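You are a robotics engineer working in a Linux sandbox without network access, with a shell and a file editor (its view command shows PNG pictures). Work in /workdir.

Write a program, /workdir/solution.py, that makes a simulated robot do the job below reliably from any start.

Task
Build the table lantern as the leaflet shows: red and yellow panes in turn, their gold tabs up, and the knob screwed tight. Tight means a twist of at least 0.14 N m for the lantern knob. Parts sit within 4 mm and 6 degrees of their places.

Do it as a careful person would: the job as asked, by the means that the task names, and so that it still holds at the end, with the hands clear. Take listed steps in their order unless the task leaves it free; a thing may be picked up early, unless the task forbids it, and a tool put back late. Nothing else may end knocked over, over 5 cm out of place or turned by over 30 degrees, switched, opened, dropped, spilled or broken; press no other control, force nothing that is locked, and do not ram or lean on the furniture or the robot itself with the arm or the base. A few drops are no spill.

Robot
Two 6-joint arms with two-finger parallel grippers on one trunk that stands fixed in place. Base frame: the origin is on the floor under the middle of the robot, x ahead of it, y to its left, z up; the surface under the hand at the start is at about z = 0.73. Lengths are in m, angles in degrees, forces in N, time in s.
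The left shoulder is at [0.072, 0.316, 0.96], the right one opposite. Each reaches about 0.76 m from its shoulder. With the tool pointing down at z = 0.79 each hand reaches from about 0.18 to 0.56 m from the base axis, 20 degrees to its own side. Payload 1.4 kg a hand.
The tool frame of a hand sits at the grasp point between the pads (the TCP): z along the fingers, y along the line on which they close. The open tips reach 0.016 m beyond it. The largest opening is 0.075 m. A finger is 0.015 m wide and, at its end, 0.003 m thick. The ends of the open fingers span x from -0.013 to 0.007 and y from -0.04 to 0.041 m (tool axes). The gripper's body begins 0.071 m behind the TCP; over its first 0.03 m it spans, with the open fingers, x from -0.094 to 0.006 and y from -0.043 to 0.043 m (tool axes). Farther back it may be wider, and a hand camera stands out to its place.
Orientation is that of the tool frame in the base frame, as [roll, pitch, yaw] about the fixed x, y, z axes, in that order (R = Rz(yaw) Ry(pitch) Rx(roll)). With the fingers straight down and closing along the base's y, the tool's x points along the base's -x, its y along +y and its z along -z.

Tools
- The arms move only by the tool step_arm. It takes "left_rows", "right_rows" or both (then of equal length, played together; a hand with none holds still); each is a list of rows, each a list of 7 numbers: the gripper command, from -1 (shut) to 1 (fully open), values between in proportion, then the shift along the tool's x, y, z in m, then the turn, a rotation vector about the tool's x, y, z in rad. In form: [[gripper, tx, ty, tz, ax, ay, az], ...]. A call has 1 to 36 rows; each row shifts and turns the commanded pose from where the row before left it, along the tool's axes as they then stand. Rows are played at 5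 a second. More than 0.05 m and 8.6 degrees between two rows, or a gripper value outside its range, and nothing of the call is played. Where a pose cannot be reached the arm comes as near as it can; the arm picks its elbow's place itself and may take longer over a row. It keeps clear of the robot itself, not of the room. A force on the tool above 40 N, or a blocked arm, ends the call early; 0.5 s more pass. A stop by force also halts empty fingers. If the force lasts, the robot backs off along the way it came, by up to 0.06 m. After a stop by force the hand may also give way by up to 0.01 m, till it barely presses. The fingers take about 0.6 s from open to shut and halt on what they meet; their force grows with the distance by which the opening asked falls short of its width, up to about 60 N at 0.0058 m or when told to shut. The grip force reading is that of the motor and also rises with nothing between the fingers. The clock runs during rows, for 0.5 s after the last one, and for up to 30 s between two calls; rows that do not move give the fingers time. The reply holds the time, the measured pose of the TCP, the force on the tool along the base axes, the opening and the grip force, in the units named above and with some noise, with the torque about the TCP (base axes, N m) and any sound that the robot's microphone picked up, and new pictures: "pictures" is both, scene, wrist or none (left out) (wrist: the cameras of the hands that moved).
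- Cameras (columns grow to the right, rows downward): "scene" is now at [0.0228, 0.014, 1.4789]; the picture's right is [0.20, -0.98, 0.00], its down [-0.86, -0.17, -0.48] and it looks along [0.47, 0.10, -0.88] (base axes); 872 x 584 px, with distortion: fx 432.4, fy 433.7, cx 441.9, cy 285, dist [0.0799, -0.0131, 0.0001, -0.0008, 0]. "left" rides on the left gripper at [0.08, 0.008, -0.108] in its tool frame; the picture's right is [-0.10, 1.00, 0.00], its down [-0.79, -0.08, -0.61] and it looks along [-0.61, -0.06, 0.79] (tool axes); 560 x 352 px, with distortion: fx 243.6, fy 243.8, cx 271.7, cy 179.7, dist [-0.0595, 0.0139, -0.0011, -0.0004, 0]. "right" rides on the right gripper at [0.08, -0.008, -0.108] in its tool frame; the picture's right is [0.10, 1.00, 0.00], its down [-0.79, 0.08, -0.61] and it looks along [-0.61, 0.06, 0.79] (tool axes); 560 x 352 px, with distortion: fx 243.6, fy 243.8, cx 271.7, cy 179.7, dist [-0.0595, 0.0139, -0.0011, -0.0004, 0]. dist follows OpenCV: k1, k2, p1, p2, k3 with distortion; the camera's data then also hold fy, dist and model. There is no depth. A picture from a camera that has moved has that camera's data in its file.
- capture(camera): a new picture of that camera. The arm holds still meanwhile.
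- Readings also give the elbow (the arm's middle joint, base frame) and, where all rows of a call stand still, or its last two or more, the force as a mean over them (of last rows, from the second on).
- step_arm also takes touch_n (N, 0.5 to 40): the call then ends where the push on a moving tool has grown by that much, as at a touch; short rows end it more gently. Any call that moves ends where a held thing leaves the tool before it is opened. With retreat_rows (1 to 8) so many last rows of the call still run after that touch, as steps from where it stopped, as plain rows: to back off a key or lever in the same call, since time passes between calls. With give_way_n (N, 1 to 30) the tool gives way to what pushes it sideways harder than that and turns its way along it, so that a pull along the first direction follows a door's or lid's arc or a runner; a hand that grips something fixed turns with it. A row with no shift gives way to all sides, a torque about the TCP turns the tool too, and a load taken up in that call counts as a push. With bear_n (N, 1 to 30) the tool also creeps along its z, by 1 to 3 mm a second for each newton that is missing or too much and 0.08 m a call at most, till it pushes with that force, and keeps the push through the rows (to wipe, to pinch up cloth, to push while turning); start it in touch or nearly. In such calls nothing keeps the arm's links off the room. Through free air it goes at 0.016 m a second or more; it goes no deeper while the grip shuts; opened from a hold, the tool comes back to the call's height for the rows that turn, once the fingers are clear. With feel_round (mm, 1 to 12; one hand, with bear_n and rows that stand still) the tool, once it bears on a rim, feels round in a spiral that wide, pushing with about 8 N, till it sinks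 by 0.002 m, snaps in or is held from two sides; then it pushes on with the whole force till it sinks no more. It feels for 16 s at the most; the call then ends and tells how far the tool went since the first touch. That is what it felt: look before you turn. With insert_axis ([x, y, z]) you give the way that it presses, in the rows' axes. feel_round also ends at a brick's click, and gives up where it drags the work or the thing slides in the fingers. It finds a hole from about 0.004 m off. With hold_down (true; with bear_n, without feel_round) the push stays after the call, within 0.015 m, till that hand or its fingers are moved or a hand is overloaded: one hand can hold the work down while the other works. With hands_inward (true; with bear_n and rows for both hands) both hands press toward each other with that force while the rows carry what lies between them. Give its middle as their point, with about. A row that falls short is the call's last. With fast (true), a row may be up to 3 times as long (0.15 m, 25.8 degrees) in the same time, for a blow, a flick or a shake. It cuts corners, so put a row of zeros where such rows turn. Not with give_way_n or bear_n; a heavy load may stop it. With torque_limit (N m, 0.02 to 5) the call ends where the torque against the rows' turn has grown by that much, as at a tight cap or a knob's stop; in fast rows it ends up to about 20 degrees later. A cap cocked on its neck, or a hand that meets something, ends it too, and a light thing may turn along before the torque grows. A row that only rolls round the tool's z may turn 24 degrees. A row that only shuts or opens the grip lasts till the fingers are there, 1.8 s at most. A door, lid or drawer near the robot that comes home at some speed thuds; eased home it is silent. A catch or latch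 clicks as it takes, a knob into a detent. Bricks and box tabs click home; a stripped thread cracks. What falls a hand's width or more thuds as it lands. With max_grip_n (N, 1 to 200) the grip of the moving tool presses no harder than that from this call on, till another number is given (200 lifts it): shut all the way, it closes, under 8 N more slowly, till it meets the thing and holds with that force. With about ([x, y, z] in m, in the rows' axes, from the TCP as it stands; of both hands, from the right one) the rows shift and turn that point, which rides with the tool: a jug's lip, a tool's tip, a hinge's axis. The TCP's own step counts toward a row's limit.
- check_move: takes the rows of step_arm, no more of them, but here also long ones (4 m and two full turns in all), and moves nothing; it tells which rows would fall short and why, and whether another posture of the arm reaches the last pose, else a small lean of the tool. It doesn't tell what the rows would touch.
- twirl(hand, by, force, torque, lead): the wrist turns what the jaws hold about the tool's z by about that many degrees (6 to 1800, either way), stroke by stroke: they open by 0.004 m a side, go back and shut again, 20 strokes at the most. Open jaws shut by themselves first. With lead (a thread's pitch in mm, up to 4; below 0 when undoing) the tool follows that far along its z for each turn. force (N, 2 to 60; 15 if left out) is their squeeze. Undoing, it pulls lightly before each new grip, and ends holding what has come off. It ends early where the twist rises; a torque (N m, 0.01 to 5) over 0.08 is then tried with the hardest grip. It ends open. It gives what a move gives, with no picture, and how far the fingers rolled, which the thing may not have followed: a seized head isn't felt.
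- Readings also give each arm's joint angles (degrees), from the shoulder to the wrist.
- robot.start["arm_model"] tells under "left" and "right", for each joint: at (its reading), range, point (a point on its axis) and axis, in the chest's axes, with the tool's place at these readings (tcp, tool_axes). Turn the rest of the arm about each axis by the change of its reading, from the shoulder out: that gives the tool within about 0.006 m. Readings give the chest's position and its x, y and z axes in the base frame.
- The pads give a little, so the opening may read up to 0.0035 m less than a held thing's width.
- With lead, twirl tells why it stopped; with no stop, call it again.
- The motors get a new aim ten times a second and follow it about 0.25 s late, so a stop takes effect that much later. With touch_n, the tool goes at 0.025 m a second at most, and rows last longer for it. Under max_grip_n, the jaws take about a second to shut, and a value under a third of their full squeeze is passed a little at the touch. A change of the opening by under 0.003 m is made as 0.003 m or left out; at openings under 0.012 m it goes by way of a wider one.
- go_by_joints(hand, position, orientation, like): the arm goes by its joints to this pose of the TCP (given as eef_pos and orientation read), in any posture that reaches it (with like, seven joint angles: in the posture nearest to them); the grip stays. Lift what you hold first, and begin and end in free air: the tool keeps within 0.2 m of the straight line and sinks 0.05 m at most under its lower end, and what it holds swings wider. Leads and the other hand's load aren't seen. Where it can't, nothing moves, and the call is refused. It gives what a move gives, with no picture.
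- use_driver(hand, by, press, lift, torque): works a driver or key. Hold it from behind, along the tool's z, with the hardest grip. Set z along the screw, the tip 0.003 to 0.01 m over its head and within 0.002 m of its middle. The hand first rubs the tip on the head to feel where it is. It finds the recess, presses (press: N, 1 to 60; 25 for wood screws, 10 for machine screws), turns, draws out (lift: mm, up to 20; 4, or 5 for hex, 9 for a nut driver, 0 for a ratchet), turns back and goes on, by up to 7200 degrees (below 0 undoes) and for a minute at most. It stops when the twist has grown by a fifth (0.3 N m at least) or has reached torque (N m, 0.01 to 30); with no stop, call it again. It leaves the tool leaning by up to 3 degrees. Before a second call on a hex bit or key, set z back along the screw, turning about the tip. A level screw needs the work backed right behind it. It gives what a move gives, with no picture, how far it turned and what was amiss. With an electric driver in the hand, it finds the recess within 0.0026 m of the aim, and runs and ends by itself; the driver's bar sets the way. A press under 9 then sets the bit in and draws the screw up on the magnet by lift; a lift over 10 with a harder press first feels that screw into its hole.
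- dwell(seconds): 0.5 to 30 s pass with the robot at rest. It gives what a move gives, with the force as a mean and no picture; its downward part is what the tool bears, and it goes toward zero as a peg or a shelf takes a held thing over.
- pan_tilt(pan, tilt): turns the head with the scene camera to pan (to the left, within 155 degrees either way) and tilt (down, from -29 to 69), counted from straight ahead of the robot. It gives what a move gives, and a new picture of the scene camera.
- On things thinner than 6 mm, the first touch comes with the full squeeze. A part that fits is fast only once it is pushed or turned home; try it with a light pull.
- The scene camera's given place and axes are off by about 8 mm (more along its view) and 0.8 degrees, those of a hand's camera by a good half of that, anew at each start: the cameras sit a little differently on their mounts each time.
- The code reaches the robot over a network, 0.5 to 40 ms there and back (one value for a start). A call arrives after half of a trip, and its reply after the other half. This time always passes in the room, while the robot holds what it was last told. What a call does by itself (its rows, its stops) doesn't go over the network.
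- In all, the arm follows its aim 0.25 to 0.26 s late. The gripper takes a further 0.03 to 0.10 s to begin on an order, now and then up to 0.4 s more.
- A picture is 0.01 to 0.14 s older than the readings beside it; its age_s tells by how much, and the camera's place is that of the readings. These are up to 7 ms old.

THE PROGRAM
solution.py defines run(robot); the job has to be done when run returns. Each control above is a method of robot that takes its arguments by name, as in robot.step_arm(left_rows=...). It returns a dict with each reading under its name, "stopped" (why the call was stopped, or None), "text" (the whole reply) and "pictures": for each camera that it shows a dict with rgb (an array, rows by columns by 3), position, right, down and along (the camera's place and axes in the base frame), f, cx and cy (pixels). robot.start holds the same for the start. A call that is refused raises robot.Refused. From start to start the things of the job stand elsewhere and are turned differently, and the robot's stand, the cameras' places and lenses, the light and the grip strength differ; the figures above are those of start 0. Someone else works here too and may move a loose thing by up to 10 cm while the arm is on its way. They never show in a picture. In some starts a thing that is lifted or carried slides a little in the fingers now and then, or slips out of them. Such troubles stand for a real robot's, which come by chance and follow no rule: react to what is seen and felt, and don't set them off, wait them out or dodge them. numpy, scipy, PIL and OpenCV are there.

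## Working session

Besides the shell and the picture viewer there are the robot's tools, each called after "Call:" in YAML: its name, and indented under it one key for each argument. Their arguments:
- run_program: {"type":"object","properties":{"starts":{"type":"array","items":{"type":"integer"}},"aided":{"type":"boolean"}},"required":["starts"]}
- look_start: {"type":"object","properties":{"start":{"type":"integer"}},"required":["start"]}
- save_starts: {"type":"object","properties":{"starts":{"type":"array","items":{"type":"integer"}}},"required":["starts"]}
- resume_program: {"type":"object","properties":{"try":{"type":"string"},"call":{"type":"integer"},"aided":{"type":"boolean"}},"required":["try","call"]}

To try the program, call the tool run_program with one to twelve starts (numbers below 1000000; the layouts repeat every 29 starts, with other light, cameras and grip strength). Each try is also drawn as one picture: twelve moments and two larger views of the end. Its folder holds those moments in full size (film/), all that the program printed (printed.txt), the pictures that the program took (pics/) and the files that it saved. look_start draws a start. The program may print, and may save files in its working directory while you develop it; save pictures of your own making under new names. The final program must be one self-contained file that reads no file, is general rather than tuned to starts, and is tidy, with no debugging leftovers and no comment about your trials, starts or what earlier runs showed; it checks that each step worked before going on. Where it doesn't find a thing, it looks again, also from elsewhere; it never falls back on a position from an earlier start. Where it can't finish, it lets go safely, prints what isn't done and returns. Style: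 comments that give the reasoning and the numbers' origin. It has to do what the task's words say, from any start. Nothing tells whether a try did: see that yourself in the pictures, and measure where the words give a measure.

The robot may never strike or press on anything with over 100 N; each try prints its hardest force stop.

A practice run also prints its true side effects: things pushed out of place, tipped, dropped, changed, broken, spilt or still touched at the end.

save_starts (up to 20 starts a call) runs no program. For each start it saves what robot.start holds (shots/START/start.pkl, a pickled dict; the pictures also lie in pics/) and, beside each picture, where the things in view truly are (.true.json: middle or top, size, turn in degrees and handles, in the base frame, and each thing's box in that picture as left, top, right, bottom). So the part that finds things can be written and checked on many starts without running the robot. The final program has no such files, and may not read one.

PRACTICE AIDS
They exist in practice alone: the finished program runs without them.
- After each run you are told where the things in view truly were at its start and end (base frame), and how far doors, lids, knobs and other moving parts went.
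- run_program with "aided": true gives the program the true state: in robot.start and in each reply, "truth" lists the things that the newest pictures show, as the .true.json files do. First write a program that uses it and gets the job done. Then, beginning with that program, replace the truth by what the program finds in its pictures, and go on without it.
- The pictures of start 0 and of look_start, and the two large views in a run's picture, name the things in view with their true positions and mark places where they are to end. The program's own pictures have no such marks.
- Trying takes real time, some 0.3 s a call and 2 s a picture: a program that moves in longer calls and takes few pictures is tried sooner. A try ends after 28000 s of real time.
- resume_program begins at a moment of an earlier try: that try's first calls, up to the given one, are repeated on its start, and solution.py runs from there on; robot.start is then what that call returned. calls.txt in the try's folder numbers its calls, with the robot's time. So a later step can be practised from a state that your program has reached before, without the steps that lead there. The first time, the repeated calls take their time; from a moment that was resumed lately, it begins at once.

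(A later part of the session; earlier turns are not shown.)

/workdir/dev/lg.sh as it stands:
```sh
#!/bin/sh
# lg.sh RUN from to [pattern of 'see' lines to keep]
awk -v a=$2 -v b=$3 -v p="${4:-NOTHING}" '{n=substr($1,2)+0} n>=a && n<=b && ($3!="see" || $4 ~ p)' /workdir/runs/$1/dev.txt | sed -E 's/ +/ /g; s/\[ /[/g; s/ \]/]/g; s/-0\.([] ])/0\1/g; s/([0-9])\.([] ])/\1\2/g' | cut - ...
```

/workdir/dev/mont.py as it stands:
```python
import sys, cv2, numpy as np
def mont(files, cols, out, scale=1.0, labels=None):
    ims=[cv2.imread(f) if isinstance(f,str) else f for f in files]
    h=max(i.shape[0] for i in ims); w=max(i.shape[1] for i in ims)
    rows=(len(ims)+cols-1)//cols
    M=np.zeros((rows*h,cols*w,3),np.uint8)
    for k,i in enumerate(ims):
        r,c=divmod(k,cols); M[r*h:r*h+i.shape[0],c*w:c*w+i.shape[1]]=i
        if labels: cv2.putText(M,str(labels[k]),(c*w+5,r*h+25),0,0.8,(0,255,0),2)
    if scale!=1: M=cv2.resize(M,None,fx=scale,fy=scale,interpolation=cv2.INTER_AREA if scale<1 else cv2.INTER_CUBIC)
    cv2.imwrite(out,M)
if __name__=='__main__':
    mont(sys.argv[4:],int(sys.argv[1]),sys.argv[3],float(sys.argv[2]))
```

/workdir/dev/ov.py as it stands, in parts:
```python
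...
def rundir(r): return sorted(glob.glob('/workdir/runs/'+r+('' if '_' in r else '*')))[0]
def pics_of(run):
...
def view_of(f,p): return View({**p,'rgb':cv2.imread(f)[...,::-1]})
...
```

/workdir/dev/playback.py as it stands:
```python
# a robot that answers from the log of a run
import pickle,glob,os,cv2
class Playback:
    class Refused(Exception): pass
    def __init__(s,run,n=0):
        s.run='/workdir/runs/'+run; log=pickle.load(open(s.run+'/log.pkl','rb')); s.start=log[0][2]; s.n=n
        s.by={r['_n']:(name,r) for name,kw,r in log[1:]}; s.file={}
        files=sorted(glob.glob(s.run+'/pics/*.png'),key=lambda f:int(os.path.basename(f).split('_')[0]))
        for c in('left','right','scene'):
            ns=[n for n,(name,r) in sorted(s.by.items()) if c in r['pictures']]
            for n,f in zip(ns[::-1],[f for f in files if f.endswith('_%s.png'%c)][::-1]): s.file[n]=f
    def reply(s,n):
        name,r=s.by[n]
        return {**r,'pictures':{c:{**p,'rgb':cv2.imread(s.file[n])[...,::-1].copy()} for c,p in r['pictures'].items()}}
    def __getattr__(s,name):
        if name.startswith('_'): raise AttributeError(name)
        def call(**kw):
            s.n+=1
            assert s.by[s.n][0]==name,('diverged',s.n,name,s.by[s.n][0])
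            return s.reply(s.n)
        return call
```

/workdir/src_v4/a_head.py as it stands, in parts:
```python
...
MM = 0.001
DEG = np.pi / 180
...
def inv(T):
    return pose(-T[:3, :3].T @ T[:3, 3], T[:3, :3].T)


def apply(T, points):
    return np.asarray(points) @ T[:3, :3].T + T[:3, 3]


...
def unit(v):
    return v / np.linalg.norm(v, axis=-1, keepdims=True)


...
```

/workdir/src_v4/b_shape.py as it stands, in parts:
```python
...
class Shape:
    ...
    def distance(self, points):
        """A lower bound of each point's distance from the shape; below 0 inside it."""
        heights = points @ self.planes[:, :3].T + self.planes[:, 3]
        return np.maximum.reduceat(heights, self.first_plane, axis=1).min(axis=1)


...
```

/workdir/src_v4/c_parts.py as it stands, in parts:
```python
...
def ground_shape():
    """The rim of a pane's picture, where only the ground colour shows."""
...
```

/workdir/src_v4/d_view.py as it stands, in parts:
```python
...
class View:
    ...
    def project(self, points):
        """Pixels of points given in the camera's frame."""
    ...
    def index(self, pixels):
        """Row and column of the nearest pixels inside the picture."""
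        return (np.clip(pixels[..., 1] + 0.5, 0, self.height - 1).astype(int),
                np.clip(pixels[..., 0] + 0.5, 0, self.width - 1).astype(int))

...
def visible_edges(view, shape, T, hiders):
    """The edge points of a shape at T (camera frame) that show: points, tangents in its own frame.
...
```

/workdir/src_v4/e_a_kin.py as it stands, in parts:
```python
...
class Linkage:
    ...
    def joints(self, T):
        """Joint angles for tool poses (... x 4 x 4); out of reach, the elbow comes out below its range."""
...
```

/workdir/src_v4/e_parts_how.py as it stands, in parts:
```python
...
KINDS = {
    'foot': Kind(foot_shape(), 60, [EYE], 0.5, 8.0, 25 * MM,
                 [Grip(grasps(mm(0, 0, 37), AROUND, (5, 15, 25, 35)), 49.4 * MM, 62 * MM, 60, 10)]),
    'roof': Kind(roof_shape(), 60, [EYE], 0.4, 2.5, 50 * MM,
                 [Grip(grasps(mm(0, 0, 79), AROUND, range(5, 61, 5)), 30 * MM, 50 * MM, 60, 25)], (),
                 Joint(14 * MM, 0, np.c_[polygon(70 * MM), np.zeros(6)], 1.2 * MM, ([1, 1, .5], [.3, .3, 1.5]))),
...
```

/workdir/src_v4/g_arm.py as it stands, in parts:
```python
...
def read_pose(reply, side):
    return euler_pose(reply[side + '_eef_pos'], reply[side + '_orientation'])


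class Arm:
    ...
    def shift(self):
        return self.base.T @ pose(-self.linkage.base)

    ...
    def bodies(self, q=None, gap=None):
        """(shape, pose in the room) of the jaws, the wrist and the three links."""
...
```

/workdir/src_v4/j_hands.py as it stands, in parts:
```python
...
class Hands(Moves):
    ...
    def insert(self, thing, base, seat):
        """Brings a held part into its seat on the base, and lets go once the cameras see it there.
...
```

```bash
cd /workdir; W=220 dev/lg.sh 030_start3 272 336 'pane' | head -150
```

```text
[273 505s] settle [0.9 0.5 1.6] -> [0.9 0.5 1.6] max 1.1 in 0
[273 505s] > sink crown foot [0 0 154.5] yaw -120.0 tilt 0.0
[275 510s] line to [309.9 -41 905.2] miss [-0.3 -0.6 -0.2 -0.2 0.3 0.1] F [0 0 0] w 0.8 gap 21.2
[276 512s] line to [309.9 -41 900.1] miss [0.1 -0.3 2.4 0 0.1 0.1] F [2 2 5] w 0.8 gap 21.2
[276 512s] < sink True rel [0.3 0 0.9 -0.1 0 0.1]
[279 512s] > let_go right
[282 518s] line to [310.2 -41.2 933] miss [0.7 1.1 -0.5 0.1 0.1 0] F [1 1 -2] w 0.0 gap 45.0
[285 518s] < insert None rel [-0.1 -0.1 0.7 -0.2 0 0.1]
[285 518s] CHECKPOINT 285 cpu 185
[285 518s] > add_one [pane0 pane1 pane2 pane3 pane4 pane5]
[286 518s] see pane0 None s#286 1.00/15 d [0 0 0 0 0 0] | est-true [-7.5 -2.7 -0.2]
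[286 518s] see pane1 True s#286 0.79/59 d [0 0 0 0 0 0] | est-true [-7.2 -3.1 -0.1]
[286 518s] see pane2 True s#286 0.78/87 d [-0.1 0.2 0 0 0 -0.1] | est-true [-8 -3.2 0]
[286 518s] see pane3 True s#286 0.91/170 d [0 0.1 0 0 0 -0.1] | est-true [-6.8 -2.7 0.1]
[286 518s] see pane4 True s#286 0.85/188 d [0 0.1 0 0 0 -0.1] | est-true [-6.8 -2.4 0.3]
[286 518s] see pane5 True s#286 0.79/183 d [0 0.1 0 0 0 -0.1] | est-true [-7.1 -2.7 0.5]
[286 518s] > peer [466.9 396.9 820] 0.6981 1.976
[286 518s] > watch left [466.9 396.9 820] 0.6981 1.976
[287 530s] < watch True q [-3 -3 119 33 -24 -46] d 0.29
[288 530s] see pane0 True l#288 0.67/412 d [0 0 -0.1 0 0 -0.1] | est-true [-7.7 -2.5 -0.3]
[288 530s] see pane1 True l#288 0.63/583 d [0 -0.1 -0.1 0.1 0 0] | est-true [-7.4 -3.1 -0.2]
[288 530s] see pane2 True l#288 0.69/537 d [0 -0.1 0 0 0 -0.1] | est-true [-8 -3.2 -0.1]
[288 530s] see pane3 True l#288 0.83/380 d [0 0 0 0 0 0] | est-true [-6.8 -2.7 0.1]
[288 530s] see pane4 True l#288 0.76/424 d [0 -0.1 0 0 0 0.1] | est-true [-6.7 -2.4 0.2]
[288 530s] see pane5 True l#288 0.69/362 d [0 0 0 0 0 0.1] | est-true [-7 -2.7 0.4]
[288 530s] > peer [423.3 414.3 820.1] 0.6981 0.4076
[288 530s] > watch left [423.3 414.3 820.1] 0.6981 0.4076
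[288 530s] < watch True q [-3 -3 119 33 -25 -46] d 0.28
[289 530s] see pane0 True l#289 0.71/414 d [0 -0.2 0 0 0 -0.1] | est-true [-7.5 -2.7 -0.3]
[289 530s] see pane1 True l#289 0.53/584 d [0 -0.1 -0.1 0 0 0] | est-true [-7.3 -3.3 -0.3]
[289 530s] see pane2 True l#289 0.69/534 d [0 -0.1 0 0 0 -0.1] | est-true [-7.8 -3.2 -0.1]
[289 530s] see pane3 True l#289 0.85/381 d [0 0 0 0 0 0] | est-true [-6.7 -2.8 0]
[289 530s] see pane4 True l#289 0.76/424 d [0 0 0 0 0 0.1] | est-true [-6.6 -2.4 0.2]
[289 530s] see pane5 True l#289 0.68/362 d [0 0 0 0 0 0.1] | est-true [-6.8 -2.7 0.4]
[289 530s] > peer [423.4 414.3 820] 0.6981 2.24
[289 530s] > watch left [423.4 414.3 820] 0.6981 2.24
[289 530s] < watch True q [-3 -3 119 33 -25 -46] d 0.28
[290 530s] see pane0 True l#290 0.72/413 d [0 -0.1 0 0 0 -0.1] | est-true [-7.4 -2.7 -0.4]
[290 530s] see pane1 True l#290 0.56/584 d [0 -0.1 0 0 0 0] | est-true [-7.2 -3.3 -0.4]
[290 530s] see pane2 True l#290 0.70/530 d [0 0 0 0 0 -0.1] | est-true [-7.7 -3.2 -0.1]
[290 530s] see pane3 True l#290 0.83/379 d [0 0 0 0 0 0] | est-true [-6.6 -2.8 0]
[290 530s] see pane4 True l#290 0.77/424 d [0 0 0 0 0 0.1] | est-true [-6.5 -2.4 0.2]
[290 530s] see pane5 True l#290 0.72/362 d [0 0 0 0 0 0.1] | est-true [-6.7 -2.7 0.3]
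[290 530s] > peer [423.5 414.2 820] 0.6981 0.1453
[290 530s] > watch left [423.5 414.2 820] 0.6981 0.1453
[290 530s] < watch True q [-3 -3 119 33 -25 -46] d 0.28
[291 530s] see pane0 True l#291 0.71/413 d [0 -0.1 0 0 0 -0.1] | est-true [-7.3 -2.8 -0.4]
[291 530s] see pane1 True l#291 0.55/584 d [0 0 0 0 0 0] | est-true [-7.1 -3.4 -0.4]
[291 530s] see pane2 True l#291 0.74/528 d [0 0 0 0 0 0] | est-true [-7.6 -3.2 -0.2]
[291 530s] see pane3 True l#291 0.83/379 d [0 0 0 0 0 0] | est-true [-6.5 -2.8 -0.1]
[291 530s] see pane4 True l#291 0.75/422 d [0 0 0 0 0 0] | est-true [-6.5 -2.4 0.2]
[291 530s] see pane5 True l#291 0.69/362 d [0 0 0 0 0 0.1] | est-true [-6.6 -2.6 0.3]
[291 530s] > peer [423.5 414.2 819.9] 0.6981 1.716
[291 530s] > watch left [423.5 414.2 819.9] 0.6981 1.716
[291 530s] < watch True q [-3 -3 119 33 -25 -46] d 0.28
[292 530s] see pane0 True l#292 0.71/413 d [0 -0.1 0 0 0 -0.1] | est-true [-7.2 -2.8 -0.5]
[292 530s] see pane1 True l#292 0.57/583 d [0 0 0 0 0 0] | est-true [-7.1 -3.4 -0.4]
[292 530s] see pane2 True l#292 0.73/528 d [0 0 0 0 0 0] | est-true [-7.5 -3.2 -0.2]
[292 530s] see pane3 True l#292 0.85/379 d [0 0 0 0 0 0] | est-true [-6.4 -2.8 -0.1]
[292 530s] see pane4 True l#292 0.76/424 d [0 0 0 0 0 0] | est-true [-6.4 -2.4 0.2]
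[292 530s] see pane5 True l#292 0.71/362 d [0 0 0 0 0 0] | est-true [-6.6 -2.6 0.3]
[292 530s] TROUBLE in add_one the panes do not show as three red and three yellow
[292 530s] > take_stock None
[292 530s] > withdraw
[294 536s] > park right
[295 542s] > park left
[297 546s] see pane0 True s#297 0.79/351 d [0 0 0 0 0 0] | est-true [-7.1 -2.8 -0.5]
[297 546s] see pane1 True s#297 0.80/360 d [0 0 0 0 0 0] | est-true [-7 -3.3 -0.4]
[297 546s] see pane2 True s#297 0.79/260 d [0 0 0 0 0 0] | est-true [-7.5 -3.2 -0.2]
[297 546s] see pane3 True s#297 0.88/239 d [0 0 0 0 0 0] | est-true [-6.4 -2.7 -0.1]
[297 546s] see pane4 True s#297 0.82/246 d [0 0 0 0 0 0] | est-true [-6.4 -2.4 0.2]
[297 546s] see pane5 True s#297 0.82/259 d [0 0 0 0 0 -0.1] | est-true [-6.6 -2.5 0.3]
[297 546s] see pane0 True s#297 0.79/351 d [0 0 0 0 0 0] | est-true [-7.1 -2.8 -0.5]
[297 546s] see pane1 True s#297 0.79/360 d [0 0 0 0 0 0] | est-true [-7 -3.3 -0.4]
[297 546s] see pane2 True s#297 0.78/257 d [0 0 0 0 0 0] | est-true [-7.5 -3.2 -0.2]
[297 546s] see pane3 True s#297 0.89/239 d [0 0 0 0 0 0] | est-true [-6.4 -2.7 -0.1]
[297 546s] see pane4 True s#297 0.84/246 d [0 0 0 0 0 0] | est-true [-6.4 -2.3 0.2]
[297 546s] see pane5 True s#297 0.82/259 d [0 0 0 0 0 0] | est-true [-6.6 -2.5 0.3]
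[297 546s] > add_one [pane0 pane1 pane2 pane3 pane4 pane5]
[298 546s] see pane0 True s#298 0.77/351 d [0 0 0 0 0 0] | est-true [-7.1 -2.8 -0.5]
[298 546s] see pane1 True s#298 0.80/360 d [0 0 0 0 0 0] | est-true [-7 -3.3 -0.5]
[298 546s] see pane2 True s#298 0.79/255 d [0 0 0 0 0 0] | est-true [-7.5 -3.2 -0.2]
[298 546s] see pane3 True s#298 0.89/239 d [0 0 0 0 0 0] | est-true [-6.4 -2.7 -0.1]
[298 546s] see pane4 True s#298 0.82/246 d [0 0 0 0 0 0] | est-true [-6.4 -2.3 0.2]
[298 546s] see pane5 True s#298 0.79/259 d [0 0 0 0 0 0] | est-true [-6.6 -2.5 0.3]
[298 546s] > peer [423.6 414.3 819.9] 0.6981 1.977
[298 546s] > watch left [423.6 414.3 819.9] 0.6981 1.977
[299 553s] < watch True q [8 -4 114 44 -14 -38] d 0.29
[300 553s] see pane0 True l#300 0.61/379 d [0 0 0 0 0 0] | est-true [-7 -2.8 -0.5]
[300 553s] see pane1 True l#300 0.64/358 d [0 0.1 0 0 0 0] | est-true [-7 -3.2 -0.5]
[300 553s] see pane2 True l#300 0.68/565 d [0 0 0 0 0 0] | est-true [-7.5 -3.2 -0.2]
[300 553s] see pane3 True l#300 0.70/490 d [0 0 0 0 0 0] | est-true [-6.4 -2.7 -0.1]
[300 553s] see pane4 True l#300 0.84/382 d [0 0 0 0 0 0] | est-true [-6.4 -2.3 0.1]
[300 553s] see pane5 True l#300 0.86/373 d [0 0 0 0 0 0] | est-true [-6.5 -2.5 0.3]
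[300 553s] > peer [423.7 414.3 819.9] 0.6981 0.4057
[300 553s] > watch left [423.7 414.3 819.9] 0.6981 0.4057
[301 556s] < watch True q [-4 -2 118 43 -31 -64] d 0.29
[302 556s] see pane0 True l#302 0.73/581 d [0 0 0 0 0 0] | est-true [-7 -2.7 -0.6]
[302 556s] see pane1 True l#302 0.68/507 d [-0.1 0 0 0 0 0] | est-true [-6.9 -3.2 -0.5]
[302 556s] see pane2 True l#302 0.73/386 d [0 0 0 0 0 -0.1] | est-true [-7.5 -3.2 -0.3]
[302 556s] see pane3 True l#302 0.88/403 d [0 0 0 0 0 0] | est-true [-6.4 -2.7 -0.2]
[302 556s] see pane4 True l#302 0.92/369 d [0 0 0 0 0 0] | est-true [-6.4 -2.3 0.1]
[302 556s] see pane5 True l#302 0.65/412 d [0 0 0 0 0 0.1] | est-true [-6.5 -2.5 0.3]
[302 556s] > peer [423.6 414.3 819.8] 0.6981 2.239
[302 556s] > watch left [423.6 414.3 819.8] 0.6981 2.239
[302 556s] < watch True q [-5 -2 118 43 -31 -64] d 0.29
[303 556s] see pane0 True l#303 0.72/581 d [0 0 0 0 0 0] | est-true [-7 -2.7 -0.6]
[303 556s] see pane1 True l#303 0.67/505 d [0 0 0 0 0 0] | est-true [-6.9 -3.2 -0.5]
[303 556s] see pane2 True l#303 0.75/386 d [0 0 0 0 0 -0.1] | est-true [-7.4 -3.2 -0.3]
[303 556s] see pane3 True l#303 0.88/403 d [0 0 0 0 0 0] | est-true [-6.4 -2.7 -0.2]
[303 556s] see pane4 True l#303 0.93/369 d [0 0 0 0 0 0] | est-true [-6.4 -2.3 0.1]
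[303 556s] see pane5 True l#303 0.66/412 d [0 0 0 0 0 0.1] | est-true [-6.5 -2.5 0.2]
[303 556s] > peer [423.7 414.3 819.8] 0.6981 0.1444
[303 556s] > watch left [423.7 414.3 819.8] 0.6981 0.1444
[303 556s] < watch True q [-5 -2 118 43 -31 -64] d 0.29
[304 556s] see pane0 True l#304 0.72/581 d [0 0 0 0 0 0] | est-true [-7 -2.7 -0.6]
[304 556s] see pane1 True l#304 0.68/505 d [0 0 0 0 0 0] | est-true [-6.9 -3.1 -0.5]
[304 556s] see pane2 True l#304 0.75/386 d [0 0 0 0 0 0] | est-true [-7.4 -3.2 -0.3]
[304 556s] see pane3 True l#304 0.87/403 d [0 0 0 0 0 0] | est-true [-6.3 -2.6 -0.2]
[304 556s] see pane4 True l#304 0.93/369 d [0 0 0 0 0 0] | est-true [-6.4 -2.3 0.1]
[304 556s] see pane5 True l#304 0.64/412 d [0 0 0 0 0 0.1] | est-true [-6.6 -2.5 0.2]
[304 556s] > peer [423.7 414.4 819.8] 0.6981 1.715
[304 556s] > watch left [423.7 414.4 819.8] 0.6981 1.715
[305 561s] < watch True q [19 4 102 52 3 -1] d 0.29
[306 561s] see pane0 True l#306 0.76/191 d [0 -0.1 0 0 0 0] | est-true [-7 -2.8 -0.6]
[306 561s] see pane1 True l#306 0.71/376 d [0 0 0 0 0 0] | est-true [-6.8 -3.1 -0.5]
[306 561s] see pane2 True l#306 0.73/453 d [0 0 0 0 0 0] | est-true [-7.4 -3.2 -0.3]
[306 561s] see pane3 True l#306 0.72/541 d [0 -0.1 0.1 0 0 0] | est-true [-6.3 -2.8 -0.1]
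[306 561s] see pane4 True l#306 0.76/498 d [0 0 0 0 0 0] | est-true [-6.3 -2.3 0.1]
[306 561s] see pane5 True l#306 0.67/260 d [0 0 0 0 0 0] | est-true [-6.5 -2.5 0.2]
[306 561s] TROUBLE in add_one the panes do not show as three red and three yellow
[306 561s] > take_stock None
[306 561s] > withdraw
[308 564s] > park left
[309 566s] > park right
[310 566s] see pane0 True s#310 0.79/351 d [0 0 0 0 0 0] | est-true [-6.9 -2.8 -0.6]
[310 566s] see pane1 True s#310 0.79/360 d [0 0 0 0 0 0] | est-true [-6.8 -3.1 -0.6]
[310 566s] see pane2 True s#310 0.83/246 d [0 0 0 0 0 0] | est-true [-7.4 -3.2 -0.3]
[310 566s] see pane3 True s#310 0.89/239 d [0 0 0 0 0 0] | est-true [-6.3 -2.7 -0.2]
[310 566s] see pane4 True s#310 0.84/246 d [0 0 0 0 0 0] | est-true [-6.3 -2.3 0.1]
[310 566s] see pane5 True s#310 0.76/258 d [0 0 0 0 0 0] | est-true [-6.5 -2.5 0.2]
[310 566s] see pane0 True s#310 0.78/351 d [0 0 0 0 0 0] | est-true [-6.9 -2.8 -0.6]
[310 566s] see pane1 True s#310 0.80/360 d [0 0 0 0 0 0] | est-true [-6.8 -3.1 -0.6]
[310 566s] see pane2 True s#310 0.83/246 d [0 0 0 0 0 0] | est-true [-7.4 -3.2 -0.3]
[310 566s] see pane3 True s#310 0.89/239 d [0 0 0 0 0 0] | est-true [-6.3 -2.7 -0.2]
[310 566s] see pane4 True s#310 0.84/246 d [0 0 0 0 0 0] | est-true [-6.3 -2.3 0.1]
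[310 566s] see pane5 True s#310 0.76/259 d [0 0 0 0 0 0] | est-true [-6.5 -2.4 0.2]
[310 566s] > add_one [pane0 pane1 pane2 pane3 pane4 pane5]
[311 566s] see pane0 True s#311 0.77/351 d [0 0 0 0 0 0] | est-true [-6.9 -2.8 -0.6]
[311 566s] see pane1 True s#311 0.80/360 d [0 0 0 0 0 0] | est-true [-6.7 -3.1 -0.6]
```

```bash
cd /workdir; export OMP_NUM_THREADS=1 OPENBLAS_NUM_THREADS=1; cat dev/lib.py; cat dev/ov.py; ls runs/030_start3/pics | head; ls runs/030_start3
```

```text
import sys,pickle,glob,json,os,time
sys.path.insert(0,'/workdir/dev')
SRC=sorted(glob.glob('/workdir/src/*.py'))
for f in SRC: exec(compile(open(f).read(),f,'exec'))
from mont import mont
np.set_printoptions(precision=4,suppress=True,linewidth=190)
def draw(view,items,box=None,s=2,gamma=0.7,flip=False,hiders=(),skin=()):
    img=(255*view.rgb**gamma).astype('uint8')[...,::-1]
    x0,y0,x1,y1=box if box is not None else (0,0,view.width,view.height); x0=max(int(x0),0);y0=max(int(y0),0);x1=int(x1);y1=int(y1)
    img=cv2.resize(img[y0:y1,x0:x1],None,fx=s,fy=s,interpolation=cv2.INTER_CUBIC)
    def dots(P,c):
        for u in (view.project(P)-[x0,y0]+0.5)*s-0.5: cv2.circle(img,(int(round(u[0]*8)),int(round(u[1]*8))),7 if s>2 else 3,c,-1,cv2.LINE_AA,3)
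    for i,(sh,T) in enumerate(items):
        p,t=visible_edges(view,sh,T,[(a,b,-0.0003) for j,(a,b) in enumerate(items) if j!=i]+list(hiders))
        dots(apply(T,p),[(0,255,0),(255,255,0),(255,0,255)][i%3])
    for sh,T in skin:
        P=apply(T,sh.skin); dots(P[P[:,2]>0.03],(0,255,255))
    return img[::-1,::-1].copy() if flip else img
def shot(s): return pickle.load(open(f'/workdir/shots/{s}/start.pkl','rb'))
def shot_truth(s): return json.load(open(glob.glob(f'/workdir/shots/{s}/pics/*scene.true.json')[0]))['things']
# overlay of the observations of a run: python3 dev/ov.py RUN N... -> view/ov.png  (S=scale, RAW=1 no overlay, PRE=1 forecasts, C=cols)
import sys; sys.path.insert(0,'/workdir/dev')
from lib import *
def rundir(r): return sorted(glob.glob('/workdir/runs/'+r+('' if '_' in r else '*')))[0]
def pics_of(run):
    log=pickle.load(open(run+'/log.pkl','rb')); files=sorted(glob.glob(run+'/pics/*.png'),key=lambda f:int(os.path.basename(f).split('_')[0]))
    out={}
    byc={c:[f for f in files if f.endswith('_'+c+'.png') and not os.path.basename(f).startswith('000')] for c in ('left','right','scene')}
    seq={c:[] for c in byc}
    for name,kw,r in log[1:]:
        for c,p in (r.get('pictures') or {}).items(): seq[c].append((r.get('_n'),p))
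    for c in byc:
        for (n,p),f in zip(seq[c][::-1],byc[c][::-1]): out[n]=(f,p)
    return out
def view_of(f,p): return View({**p,'rgb':cv2.imread(f)[...,::-1]})
if __name__=='__main__':
    run=rundir(sys.argv[1]); P=pics_of(run); obs=pickle.load(open(run+'/obs.pkl','rb'))
    ims=[]; s=float(os.environ.get('S',1.5))
    for n in map(int,sys.argv[2:]):
        v=view_of(*P[n]); last={}
        for o in obs:
            if o['n']==n and (len(o['names'])==1 and not o['finding'] or os.environ.get('ALL')):
                for nm,rel in zip(o['names'],o['rel']): last[nm]=o['T0' if os.environ.get('PRE') else 'T']@rel
        items=[] if os.environ.get('RAW') else [(KINDS[k.rstrip('0123456789')].shape,T) for k,T in last.items()]
        box=eval(os.environ.get('BOX','None'))
        ims.append(draw(v,items,box=box,s=s,flip='scene' not in P[n][0]))
    mont(ims,int(os.environ.get('C',2 if len(ims)>1 else 1)),'/workdir/view/ov.png',labels=sys.argv[2:])
000_left.json
000_left.png
000_right.json
000_right.png
000_scene.json
000_scene.png
006_scene.json
006_scene.png
009_left.json
009_left.png
calls.txt
cps.pkl
dev.txt
ev.pkl
film
film.png
log.pkl
obs.pkl
pics
printed.txt
solution.py
```

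```bash
cd /workdir; export OMP_NUM_THREADS=1 OPENBLAS_NUM_THREADS=1; cat > dev/cp.py <<'E'
# load a checkpoint offline: from cp import *; job=load('030_start3',319)
import sys; sys.path.insert(0,'/workdir/dev')
import glob,io,zlib,pickle
import lib; from lib import *
def load(run,n=None):
    cps=pickle.load(open('/workdir/runs/%s/cps.pkl'%run,'rb'))
    if n is None: return sorted(cps)
    G=vars(lib)
    class U(pickle.Unpickler):
        def persistent_load(s,p):
            if p=='robot': return None
            k,v=p.split(':'); return G[v] if k=='class' else KINDS[v] if k=='kind' else KINDS[v].shape
    return U(io.BytesIO(zlib.decompress(cps[n]))).load()
E
python3 - <<'E'
import sys; sys.path.insert(0,'dev')
from cp import *
for run in ['030_start1','030_start3','030_start7','030_start10']:
    ns=load(run); print(run,ns)
    for n in ns[-12:-3:4]:
        j=load(run,n); print('  ',n,['%d:%.2f(%.2f-%.2f)'%(len(p.tints),*np.percentile(p.tints or [0],[50,20,80])) for p in j.panes])
E
RAW=1 S=1.15 python3 dev/ov.py 030_start3 288 300 302 306
```

```text
030_start1 [0, 4, 15, 50, 86, 119, 154, 191, 228, 263, 297, 338, 375, 415, 449, 484, 519, 554, 591, 735]
   228 ['0:0.00(0.00-0.00)', '64:0.67(0.65-0.69)', '190:0.70(0.68-0.73)', '155:0.20(0.18-0.24)', '157:0.16(0.12-0.20)', '154:0.71(0.69-0.73)']
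   375 ['691:0.22(0.17-0.30)', '662:0.86(0.84-0.87)', '235:0.70(0.68-0.72)', '155:0.20(0.18-0.24)', '157:0.16(0.12-0.20)', '154:0.71(0.69-0.73)']
   519 ['691:0.22(0.17-0.30)', '662:0.86(0.84-0.87)', '1126:0.70(0.67-0.74)', '1073:0.30(0.24-0.35)', '542:0.25(0.16-0.32)', '572:0.70(0.67-0.72)']
030_start3 [0, 4, 15, 47, 84, 118, 151, 184, 217, 252, 285, 361, 397, 433, 469, 520, 566]
   118 ['0:0.00(0.00-0.00)', '0:0.00(0.00-0.00)', '0:0.00(0.00-0.00)', '0:0.00(0.00-0.00)', '0:0.00(0.00-0.00)', '0:0.00(0.00-0.00)']
   252 ['0:0.00(0.00-0.00)', '0:0.00(0.00-0.00)', '0:0.00(0.00-0.00)', '0:0.00(0.00-0.00)', '0:0.00(0.00-0.00)', '0:0.00(0.00-0.00)']
   433 ['1073:0.73(0.71-0.74)', '876:0.23(0.17-0.28)', '140:0.23(0.18-0.30)', '1030:0.75(0.73-0.88)', '383:0.87(0.85-0.88)', '892:0.39(0.29-0.49)']
030_start7 [0, 4, 15, 48, 83, 117, 148, 182, 215, 246, 279, 319]
   0 ['0:0.00(0.00-0.00)', '0:0.00(0.00-0.00)', '0:0.00(0.00-0.00)', '0:0.00(0.00-0.00)', '0:0.00(0.00-0.00)', '0:0.00(0.00-0.00)']
   83 ['0:0.00(0.00-0.00)', '0:0.00(0.00-0.00)', '91:0.71(0.67-0.72)', '56:0.20(0.14-0.24)', '96:0.17(0.13-0.20)', '63:0.69(0.68-0.70)']
   215 ['0:0.00(0.00-0.00)', '0:0.00(0.00-0.00)', '91:0.71(0.67-0.72)', '56:0.20(0.14-0.24)', '96:0.17(0.13-0.20)', '63:0.69(0.68-0.70)']
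030_start10 [0, 4, 15, 48, 82, 117, 152, 187, 219, 252, 284, 326, 365, 401, 443, 481, 519, 554, 593, 738]
   219 ['102:0.29(0.22-0.32)', '37:0.64(0.63-0.65)', '25:0.70(0.70-0.71)', '0:0.00(0.00-0.00)', '0:0.00(0.00-0.00)', '0:0.00(0.00-0.00)']
   365 ['426:0.32(0.27-0.38)', '320:0.79(0.72-0.82)', '75:0.71(0.70-0.73)', '43:0.19(0.15-0.27)', '41:0.18(0.14-0.28)', '40:0.70(0.67-0.71)']
   519 ['426:0.32(0.27-0.38)', '320:0.79(0.72-0.82)', '592:0.75(0.73-0.77)', '652:0.31(0.26-0.36)', '550:0.27(0.21-0.32)', '374:0.68(0.62-0.72)']
```

View /workdir/view/ov.png

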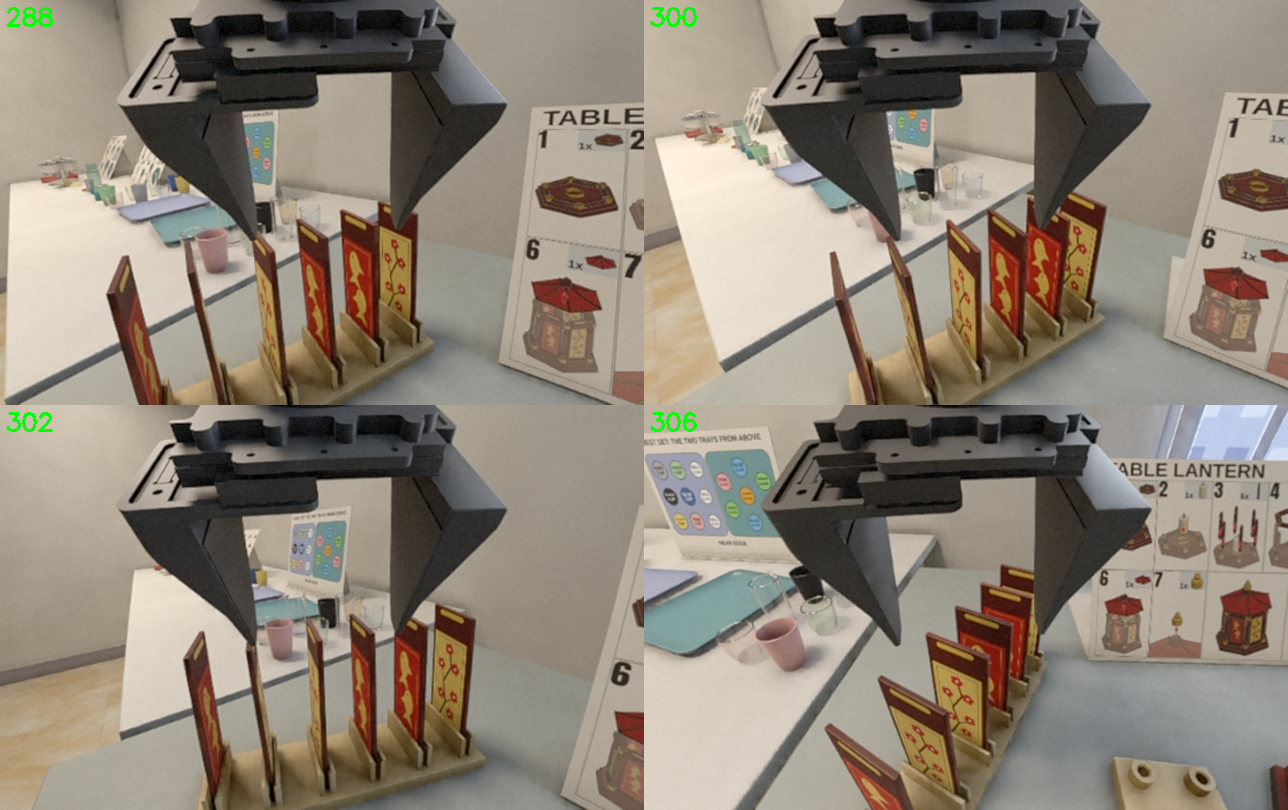

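```bash
cd /workdir; export OMP_NUM_THREADS=1 OPENBLAS_NUM_THREADS=1; cat dev/rp.py | head -70; python3 - <<'E'
import sys; sys.path.insert(0,'dev')
from ov import *
run=rundir('030_start3'); P=pics_of(run); obs=pickle.load(open(run+'/obs.pkl','rb'))
for n in (288,297,300,302,306):
    v=view_of(*P[n]); last={o['names'][0]:o['T'] for o in obs if o['n']==n and len(o['names'])==1}
    print(n)
    for k,T in last.items():
        if 'pane' in k:
            hid=[(KINDS[a.rstrip('0123456789')].shape,b,0.002) for a,b in last.items() if a!=k]
            p,_=visible_edges(v,ground_shape(),T,hid)
            r,g,_=v.smooth[v.index(v.project(apply(T,p)))].T
            print('  ',k,'px %.2f'%(4.3*MM*abs(unit(T[:3,3])@T[:3,1])*v.focal[0]/np.linalg.norm(T[:3,3])),len(p),np.percentile(g/(r+.01),[20,50,80]).round(2) if len(p) else '')
E
```

```text
# replays a run's perception events with the present src: python3 dev/rp.py RUN [last call]  -> /tmp/rp/RUN/dev.txt
import sys,os,glob,pickle; sys.path.insert(0,'/workdir/dev')
from playback import Playback
for f in sorted(glob.glob('/workdir/src/*.py'))+['/workdir/dev/hooks.py']: exec(compile(open(f).read(),f,'exec'))
if os.environ.get('PATCH'): exec(open(os.environ['PATCH']).read())
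def replay(name,upto=10**9):
    d='/tmp/rp/'+name+os.environ.get('TAG',''); os.makedirs(d,exist_ok=True); os.chdir(d)
    P=Playback(name); REC[0]=R=Rec(P); LOGF[0]=None; OBS.clear(); job=Job(R); T=job.things; arm=dict(left=job.left,right=job.right)
    cam=dict(left=job.left.camera,right=job.right.camera,scene=job.head); out=[]; fresh=False
    def view(n,c):
        v=View(P.reply(n)['pictures'][c]); v.n=n; return v
    def true(t,n):
        ts=[x for k in sorted(R.truth) if n-12<k<=n for x in R.truth[k] if t.name in x['name']]
        if not ts or t.name not in MID: return None
        m=apply(t.world(),mm(0,0,MID[t.name])); x=min(ts[::-1],key=lambda x:round(np.linalg.norm(x['centre']-m),2)); return m-x['centre'],wrap(yaw_of(t.world())-x['yaw']*DEG,60*DEG if t.name!='pane' else 90*DEG)
    errs={}
    import re
    for nm,y in re.findall(r'\[5 \d+s\] +> find . scene (\w+)\n.*yaw (\S+)',open(P.run+'/dev.txt').read()):
        if nm in('foot','roof','crown','rack','stand'): getattr(job,nm).T=pose(turn=float(y)*DEG*Z)
    for e in pickle.load(open(P.run+'/ev.pkl','rb')):
        k,n,a=e[0],e[1],e[2:]; P.n=R.n=n
        if n>upto: break
        try:
            if k=='note': job.note(arm[a[0]],P.reply(n),a[1])
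            elif k=='look':
                job.look([cam[c] for c in a[0]],[T[i] for i in a[1]]); fresh=True
                errs={i:true(T[i],R.n) for i in set(a[1])|{0}}
            elif k=='picture': job.picture(cam[a[0]])
            elif k=='survey':
                m=job.survey(view(*a),cam[a[1]])
                if m: out.append('<%d missing %s>'%(n,[t.name for t in m]))
            elif k=='find': job.find(view(*a[:2]),cam[a[1]],T[a[2]])
            elif k=='locate': job.locate([(cam[c],view(v,c)) for c,v in a[0]],T[a[1]])
            elif k=='find_table': job.find_table()
            elif k=='see_fingers': job.see_fingers(arm[a[0]],View(P.start['pictures'][a[0]]))
            elif k=='count_in': job.count_in([T[i] for i in a[0]])
            elif k=='seat': T[a[0]].seat(T[a[1]],a[2])
            elif k=='lay': T[a[0]].lay(*a[1:])
            elif k=='lose': T[a[0]].lose()
            elif k=='loosen': job.belief.loosen(*a)
            elif k in('pass_to','grasped'): t=T[a[0]]; job.grasped(t,Plan(arm[a[1]],(list(t.kind.grips)+list(t.kind.side_grips))[a[2]],a[3],0))
            elif k=='sink' and fresh:
                t,b=T[a[0]],T[a[1]]; fresh=False; J=adjoint(inv(t.world()))@(t.jacobian()-b.jacobian()); sd=np.sqrt(np.diag(J@job.belief.cover@J.T))/spread(1,1)
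                et,eb=errs.get(a[0]),errs.get(a[1])
                if et and eb:
                    e3=(et[0]-eb[0])/MM; RES.append(e3); out.append('%s@%d(%.1f %.1f %.1f%s)'%(t.name[:2],n,*e3,' y%.1f'%(wrap(et[1]-eb[1],30*DEG)/DEG) if t.kind.period else ''))
                    say('SINK',out[-1],'sd',sd.round(1))
        except Trouble as x: out.append('<%d %s>'%(n,x))
    pickle.dump(OBS,open('obs.pkl','wb'))
    if not os.environ.get('Q'): print(name,*out); print('  tints',[(len(p.tints),np.percentile(p.tints,[25,50,75]).round(2).tolist() if p.tints else 0) for p in T[6:12]])
    print(name,'rms',np.sqrt(np.mean(np.square(RES),axis=0)).round(2)); RES.clear()
    return job
RES=[]
if __name__=='__main__':
    for a in sys.argv[1:]: replay(a.split(':')[0],*map(int,a.split(':')[1:]))
288
   pane0 px 1.38 91 [0.71 0.73 0.74]
   pane1 px 1.16 91 [0.18 0.24 0.29]
   pane2 px 0.81 44 [0.22 0.26 0.29]
   pane3 px 0.47 0 
   pane4 px 0.07 0 
   pane5 px 0.47 0 
297
   pane0 px 0.68 91 [0.71 0.73 0.74]
   pane1 px 0.62 91 [0.21 0.27 0.32]
   pane2 px 0.52 0 
   pane3 px 0.50 0 
   pane4 px 0.36 0 
   pane5 px 0.31 0 
300
   pane0 px 1.42 47 [0.71 0.72 0.74]
   pane1 px 1.26 56 [0.17 0.22 0.29]
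   pane2 px 0.99 91 [0.19 0.27 0.31]
   pane3 px 0.74 31 [0.75 0.75 0.76]
   pane4 px 0.24 0 
   pane5 px 0.13 0 
302
   pane0 px 1.26 91 [0.72 0.73 0.75]
   pane1 px 1.02 91 [0.16 0.21 0.25]
   pane2 px 0.66 0 
   pane3 px 0.33 0 
   pane4 px 0.18 0 
   pane5 px 0.55 0 
306
   pane0 px 1.56 38 [0.7  0.73 0.76]
   pane1 px 1.48 54 [0.16 0.2  0.35]
   pane2 px 1.32 57 [0.17 0.22 0.3 ]
   pane3 px 1.16 74 [0.72 0.73 0.75]
   pane4 px 0.71 33 [0.73 0.74 0.75]
   pane5 px 0.37 0 
```

```bash
cd /workdir; export OMP_NUM_THREADS=1 OPENBLAS_NUM_THREADS=1; python3 - <<'E'
import sys; sys.path.insert(0,'dev')
from cp import *
j=load('030_start7',319); arm=j.left
def own(q):
    a=arm; e=a.errors; a.errors=0*e; B=a.bodies(q); a.errors=e
    sh=a.shift()
    out=[]
    for s,T in B[:2]:
        P=apply(T,s.skin)
        out+=[B[2][0].distance(apply(inv(B[2][1]),P)).min(), B[3][0].distance(apply(inv(B[3][1]),P)).min()]
        P=apply(inv(sh),P); r=np.hypot(*(P[:,:2]-a.linkage.base[:2]).T); 
        out.append(np.hypot(r,np.maximum(P[:,2]-0.96,0)).min())
    return np.array(out)/MM
for q in ([-9.8,-45.8,143.2,42.8,11,21.8],[-18.1,-48.1,141,42.4,7.4,6.4]): print(own(np.array(q)*DEG).round())
# all poses reached before
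import glob
rows=[]
for f in glob.glob('runs/0[23]*/log.pkl'):
    try: L=pickle.load(open(f,'rb'))
    except Exception: continue
    for e in L[1:]:
        r=e[2]
        if not isinstance(r,dict) or 'left_eef_pos' not in r: continue
        if 'out of reach' in r.get('text',''): print(f,[l for l in r['text'].split('\n') if 'out of reach' in l][0][:200])
        for a in j.arms:
            q=a.linkage.joints(read_pose(r,a.side))
            if q[2]>115*DEG: rows.append(tuple((q/DEG/3).round()*3))
rows=np.array(sorted(set(rows))); D=np.array([own(q*DEG) for q in rows])
for k in (0,2,3,5):
    for i in np.argsort(D[:,k])[:4]: print(k,rows[i],D[i].round())
E
```

```text
[ 69.  57. 140.  -8. -10.  55.]
[ 95.  62. 159.  -0.  -8.  54.]
runs/020_start27/log.pkl right hand out of reach, approached as far as the arm can: row 2 (row 2: the arm would meet the other arm; short by 0.001 m and 6.0 degrees)
runs/030_start7/log.pkl left hand out of reach, approached as far as the arm can: row 16 (row 16: the arm would meet the robot's body; short by 0.005 m and 4.0 degrees)
runs/030_start7/log.pkl left hand out of reach, approached as far as the arm can: row 7 (row 7: the arm would meet the robot's body; short by 0.021 m and 4.0 degrees)
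runs/030_start7/log.pkl left hand out of reach, approached as far as the arm can: row 7 (row 7: the arm would meet the robot's body; short by 0.019 m and 4.0 degrees)
runs/030_start7/log.pkl left hand out of reach, approached as far as the arm can: row 7 (row 7: the arm would meet the robot's body; short by 0.02 m and 4.0 degrees)
runs/030_start7/log.pkl left hand out of reach, approached as far as the arm can: row 7 (row 7: the arm would meet the robot's body; short by 0.02 m and 5.0 degrees)
0 [  0. -15. 150.  39.  24.  69.] [ 39.  49. 110.  43. -14. 139.]
0 [  0. -18. 144.  45.  24.  69.] [ 50.  52. 124.  54. -15. 150.]
0 [  0. -21. 141.  51.  24.  69.] [ 50.  57. 119.  54. -13. 147.]
0 [-30. -12. 147.  36. -21. -63.] [ 57.  50. 130.  52. -13. 148.]
2 [  0. -15. 150.  39.  24.  69.] [ 39.  49. 110.  43. -14. 139.]
2 [  0. -21. 141.  51.  24.  69.] [ 50.  57. 119.  54. -13. 147.]
2 [  0. -18. 144.  45.  24.  69.] [ 50.  52. 124.  54. -15. 150.]
2 [-51.  39. 138.  27. -30.  45.] [134.  42. 124.  66. -16. 155.]
3 [  9. -45. 144.  42. -12. -21.] [ 68.  57. 139. -11. -10.  52.]
3 [ 18. -48. 141.  42.  -6.  -6.] [ 96.  63. 160.   1.  -7.  55.]
3 [ 18. -48. 141.  42.  -9.  -6.] [ 96.  60. 161.   1.  -8.  55.]
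3 [-45. -42. 117.  81.  -0.  -0.] [ 81. 100. 143.  23.   2. 130.]
5 [  9. -45. 144.  42. -12. -21.] [ 68.  57. 139. -11. -10.  52.]
5 [ 18. -48. 141.  42.  -6.  -6.] [ 96.  63. 160.   1.  -7.  55.]
5 [ 18. -48. 141.  42.  -9.  -6.] [ 96.  60. 161.   1.  -8.  55.]
5 [ -0. -12. 141.  33.  15.  36.] [102.  52. 169.  39. -10. 118.]
```

```bash
cd /workdir; W=220 dev/lg.sh 030_start3 469 476 'pane|rack' | head -50;  W=220 dev/lg.sh 030_start3 532 572 'roof' | head -70
```

```text
[469 858s] see rack True r#467 0.57/791 s#469 0.78/245 r#467 0.59/793 s#469 0.81/239 d [0 0 0 0 0 0] 
[469 858s] see pane2 True r#467 0.59/451 l#468 0.84/188 s#469 0.58/153 r#467 0.57/450 l#468 0.86/168 s#469 0.57/153 d [0.1 0 -0.6 -0.1 0.1 0.1] | est-true [-7.3 -3.6 0.6]
[469 858s] < insert None rel [0.1 0.1 -0.6 -0.1 0.1 0.1]
[469 858s] CHECKPOINT 469 cpu 281
[469 858s] > add_one [pane0 pane1 pane2 pane3 pane4 pane5]
[470 858s] see rack True s#470 0.76/245 s#470 0.79/256 d [0 0 0 0 0 0] 
[470 858s] > watch right [275 20.9 922.3] 0.4363 1.581 [] []
[471 866s] < watch True q [86 -8 80 84 26 51] d 0.38
[471 866s] > take pane1 plan(left w5)
[473 871s] see rack True l#473 0.60/717 l#473 0.58/674 d [0 0 0 0 0 0] 
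[473 871s] see pane1 False l#473 0.35/317 d [0 0 0 0 0 0] | est-true [-7 -2.4 -0.5]
[473 871s] TROUBLE in take the pane is not where it was
[473 871s] > take_stock pane1
[473 871s] > withdraw
[475 873s] > park right
[476 879s] > park left
[532 1010s] > insert pane0 crown [0 73.6 -128] yaw 180.0 tilt 0.0
[535 1010s] see roof True l#534 0.86/162 s#535 0.68/810 l#534 0.92/162 s#535 0.69/809 d [0 0 0 0 0 0] | est-true [-8.4 -6 -0.3]
[536 1014s] line to [415.6 22.4 1052.4] miss [-0.4 0.7 -1 0.2 0.3 0.2] F [5 -5 3] w 0.3 gap 59.4
[539 1014s] see roof True l#538 0.86/167 s#539 0.68/812 l#538 0.96/165 s#539 0.70/816 d [0 0 0 0 0 0] | est-true [-8.4 -6 -0.3]
[550 1029s] settle [1 -1.4 0.5] -> [-0.1 0.1 -2.8] max 0.4 in 11
[550 1029s] > sink pane0 crown [0 73.6 -128] yaw 180.0 tilt 0.0
[552 1033s] line to [415.9 21.7 1031.3] miss [0.3 0.4 -0.6 0 -0.1 0.2] F [8 -7 4] w 0.3 gap 59.4
[553 1036s] line to [415.9 21.7 995.8] miss [-0.4 -0.1 1.1 -0.2 0 0.1] F [0 1 -1] w 0.3 gap 59.4
[554 1039s] line to [415.9 21.7 956.9] miss [-0.3 0.4 -1 0.1 0.1 -0.2] F [1 0 2] w 0.3 gap 59.4
[555 1041s] line to [415.9 21.7 924.2] miss [-0.1 0.7 -1.6 0 0 0.1] F [3 -4 2] w 0.3 gap 59.4
[556 1043s] line to [415.9 21.7 916.6] miss [0.6 0.2 -2.1 0 0 0.1] F [1 0 2] w 0.3 gap 59.4
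[557 1044s] line to [415.9 21.7 911.7] miss [0.1 -0.6 1.4 -0.2 -0.2 -0.1] F [-1 2 1] w 0.3 gap 59.4
[557 1044s] < sink True rel [-1.3 -0.7 4.9 -0.2 0.2 -0.1]
[560 1044s] see roof True l#559 0.82/25 s#560 0.67/807 l#559 0.83/25 s#560 0.71/802 d [0 0 0 0 0 0] | est-true [-8.3 -6 -0.3]
[560 1044s] > let_go left
[563 1052s] line to [417.1 20.2 943.9] miss [0.4 -0.1 0.2 0.1 0 0] F [-1 1 -4] w 0.0 gap 72.4
[566 1052s] see roof True l#565 0.97/96 s#566 0.68/807 l#565 0.94/93 s#566 0.67/806 d [0 0 0 0 0 0] | est-true [-8.3 -6 -0.3]
[566 1052s] < insert None rel [-0.9 -2.1 -1.4 -0.2 -0.1 1.5]
[566 1052s] CHECKPOINT 566 cpu 334
[566 1052s] > add_one [roof]
[567 1052s] see roof True s#567 0.69/806 s#567 0.67/807 d [0 0 0 0 0 0] | est-true [-8.3 -6.1 -0.3]
[567 1052s] > watch left [349.9 21.3 927.8] 0.4363 -2.091 [] []
[569 1065s] < watch True q [-7 0 86 81 44 75] d 0.34
[569 1065s] > take roof plan(right w30)
[572 1072s] see roof False r#572 0.03/1234 r#572 0.07/1277 d [0 0 0 0 0 0] | est-true [-91.3 -53.1 -0.3]
[572 1072s] TROUBLE in take the roof is not where it was
[572 1072s] Traceback (most recent call last):
[572 1072s] END real 1647 s, cpu 338 s
```

```bash
cd /workdir; export OMP_NUM_THREADS=1 OPENBLAS_NUM_THREADS=1; W=220 dev/lg.sh 030_start3 476 494 'pane1|rack' | head -40; S=2 BOX="(120,40,440,300)" python3 dev/ov.py 030_start3 473; cp view/ov.png view/ov1.png;  RAW=1 S=2 BOX="(120,40,440,300)" python3 dev/ov.py 030_start3 473; python3 -c "
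import cv2,numpy as np; cv2.imwrite('view/ov.png',np.hstack([cv2.imread('view/ov1.png'),cv2.imread('view/ov.png')]))"
```

```text
[476 879s] > park left
[478 883s] see rack True s#478 0.68/1817 s#478 0.69/1812 d [0 0 0 0 0 0] 
[478 883s] see pane1 True s#478 0.52/361 d [0 -0.1 0 0 0 0] | est-true [-6.9 -2.7 -0.6]
[478 883s] > find . scene rack
[478 883s] < find True [445.2 405 730] yaw 68.5 tilt 0.0
[478 883s] see rack True s#478 0.68/1916 s#478 0.68/1916 d [-0.1 0.1 0 0 0 0] 
[478 883s] > find . scene pane1
[478 883s] < find False [514.9 377.8 743.6] yaw 67.9 tilt 0.6
[478 883s] > add_one [pane0 pane1 pane2 pane3 pane4 pane5]
[479 883s] see rack True s#479 0.67/1916 s#479 0.67/1910 d [-0.1 0 0 0 0 0] 
[479 883s] > find . scene pane1
[479 883s] < find False [514.9 377.8 743.6] yaw 67.9 tilt 0.6
[479 883s] > peer [456.5 322.5 730]
[479 883s] > watch left [456.5 322.5 730] 0.9599 None
[481 907s] < watch True q [1 6 123 26 -3 -18] d 0.29
[482 907s] see rack True l#482 0.66/2509 l#482 0.66/2501 d [0 0 0 0 0 0] 
[482 907s] > find . left pane1
[482 907s] < find True [514.8 378.5 743.4] yaw 67.9 tilt 0.3
[482 907s] > watch right [275.2 20.9 922.3] 0.4363 1.58 [] []
[483 917s] < watch True q [85 -7 80 84 26 52] d 0.38
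[483 917s] > take pane1 plan(left w5)
[486 923s] see rack True l#486 0.64/708 l#486 0.63/704 d [0 0 0 0 0 0] 
[486 923s] see pane1 True l#486 0.69/337 l#486 0.73/325 d [1.4 0.2 -0.1 -0.1 -0.5 0.2] | est-true [-6.2 -3.6 -0.2]
[487 925s] line to [514.2 375.1 922.5] miss [-0.7 -0.5 -0.5 -0.2 -0.1 0] F [7 0 1] w 0.0 gap 22.0
[488 925s] see rack True l#488 0.60/1425 l#488 0.62/1445 d [0 0 0 0 0 0] 
[488 925s] see pane1 True l#488 0.85/459 d [-0.2 0.1 -0.2 0 0.2 0.2] | est-true [-6.1 -3.5 -0.4]
[489 927s] line to [514.6 375.3 897.3] miss [-0.2 -0.4 -1.9 0 0 -0.1] F [0 0 2] w 0.0 gap 22.0
[489 927s] settle [0.2 0.4 1.9] -> [0.2 0.4 1.9] max 0.5 in 0
[491 930s] shut 40 gap 4.0
[492 932s] line to [514.4 374.5 930.9] miss [-0.8 -0.1 0.7 -0.1 0 0] F [-1 0 -3] w 0.3 gap 4.0
[494 946s] > insert pane1 crown [0 -73.6 -128] yaw -0.0 tilt 0.0
```

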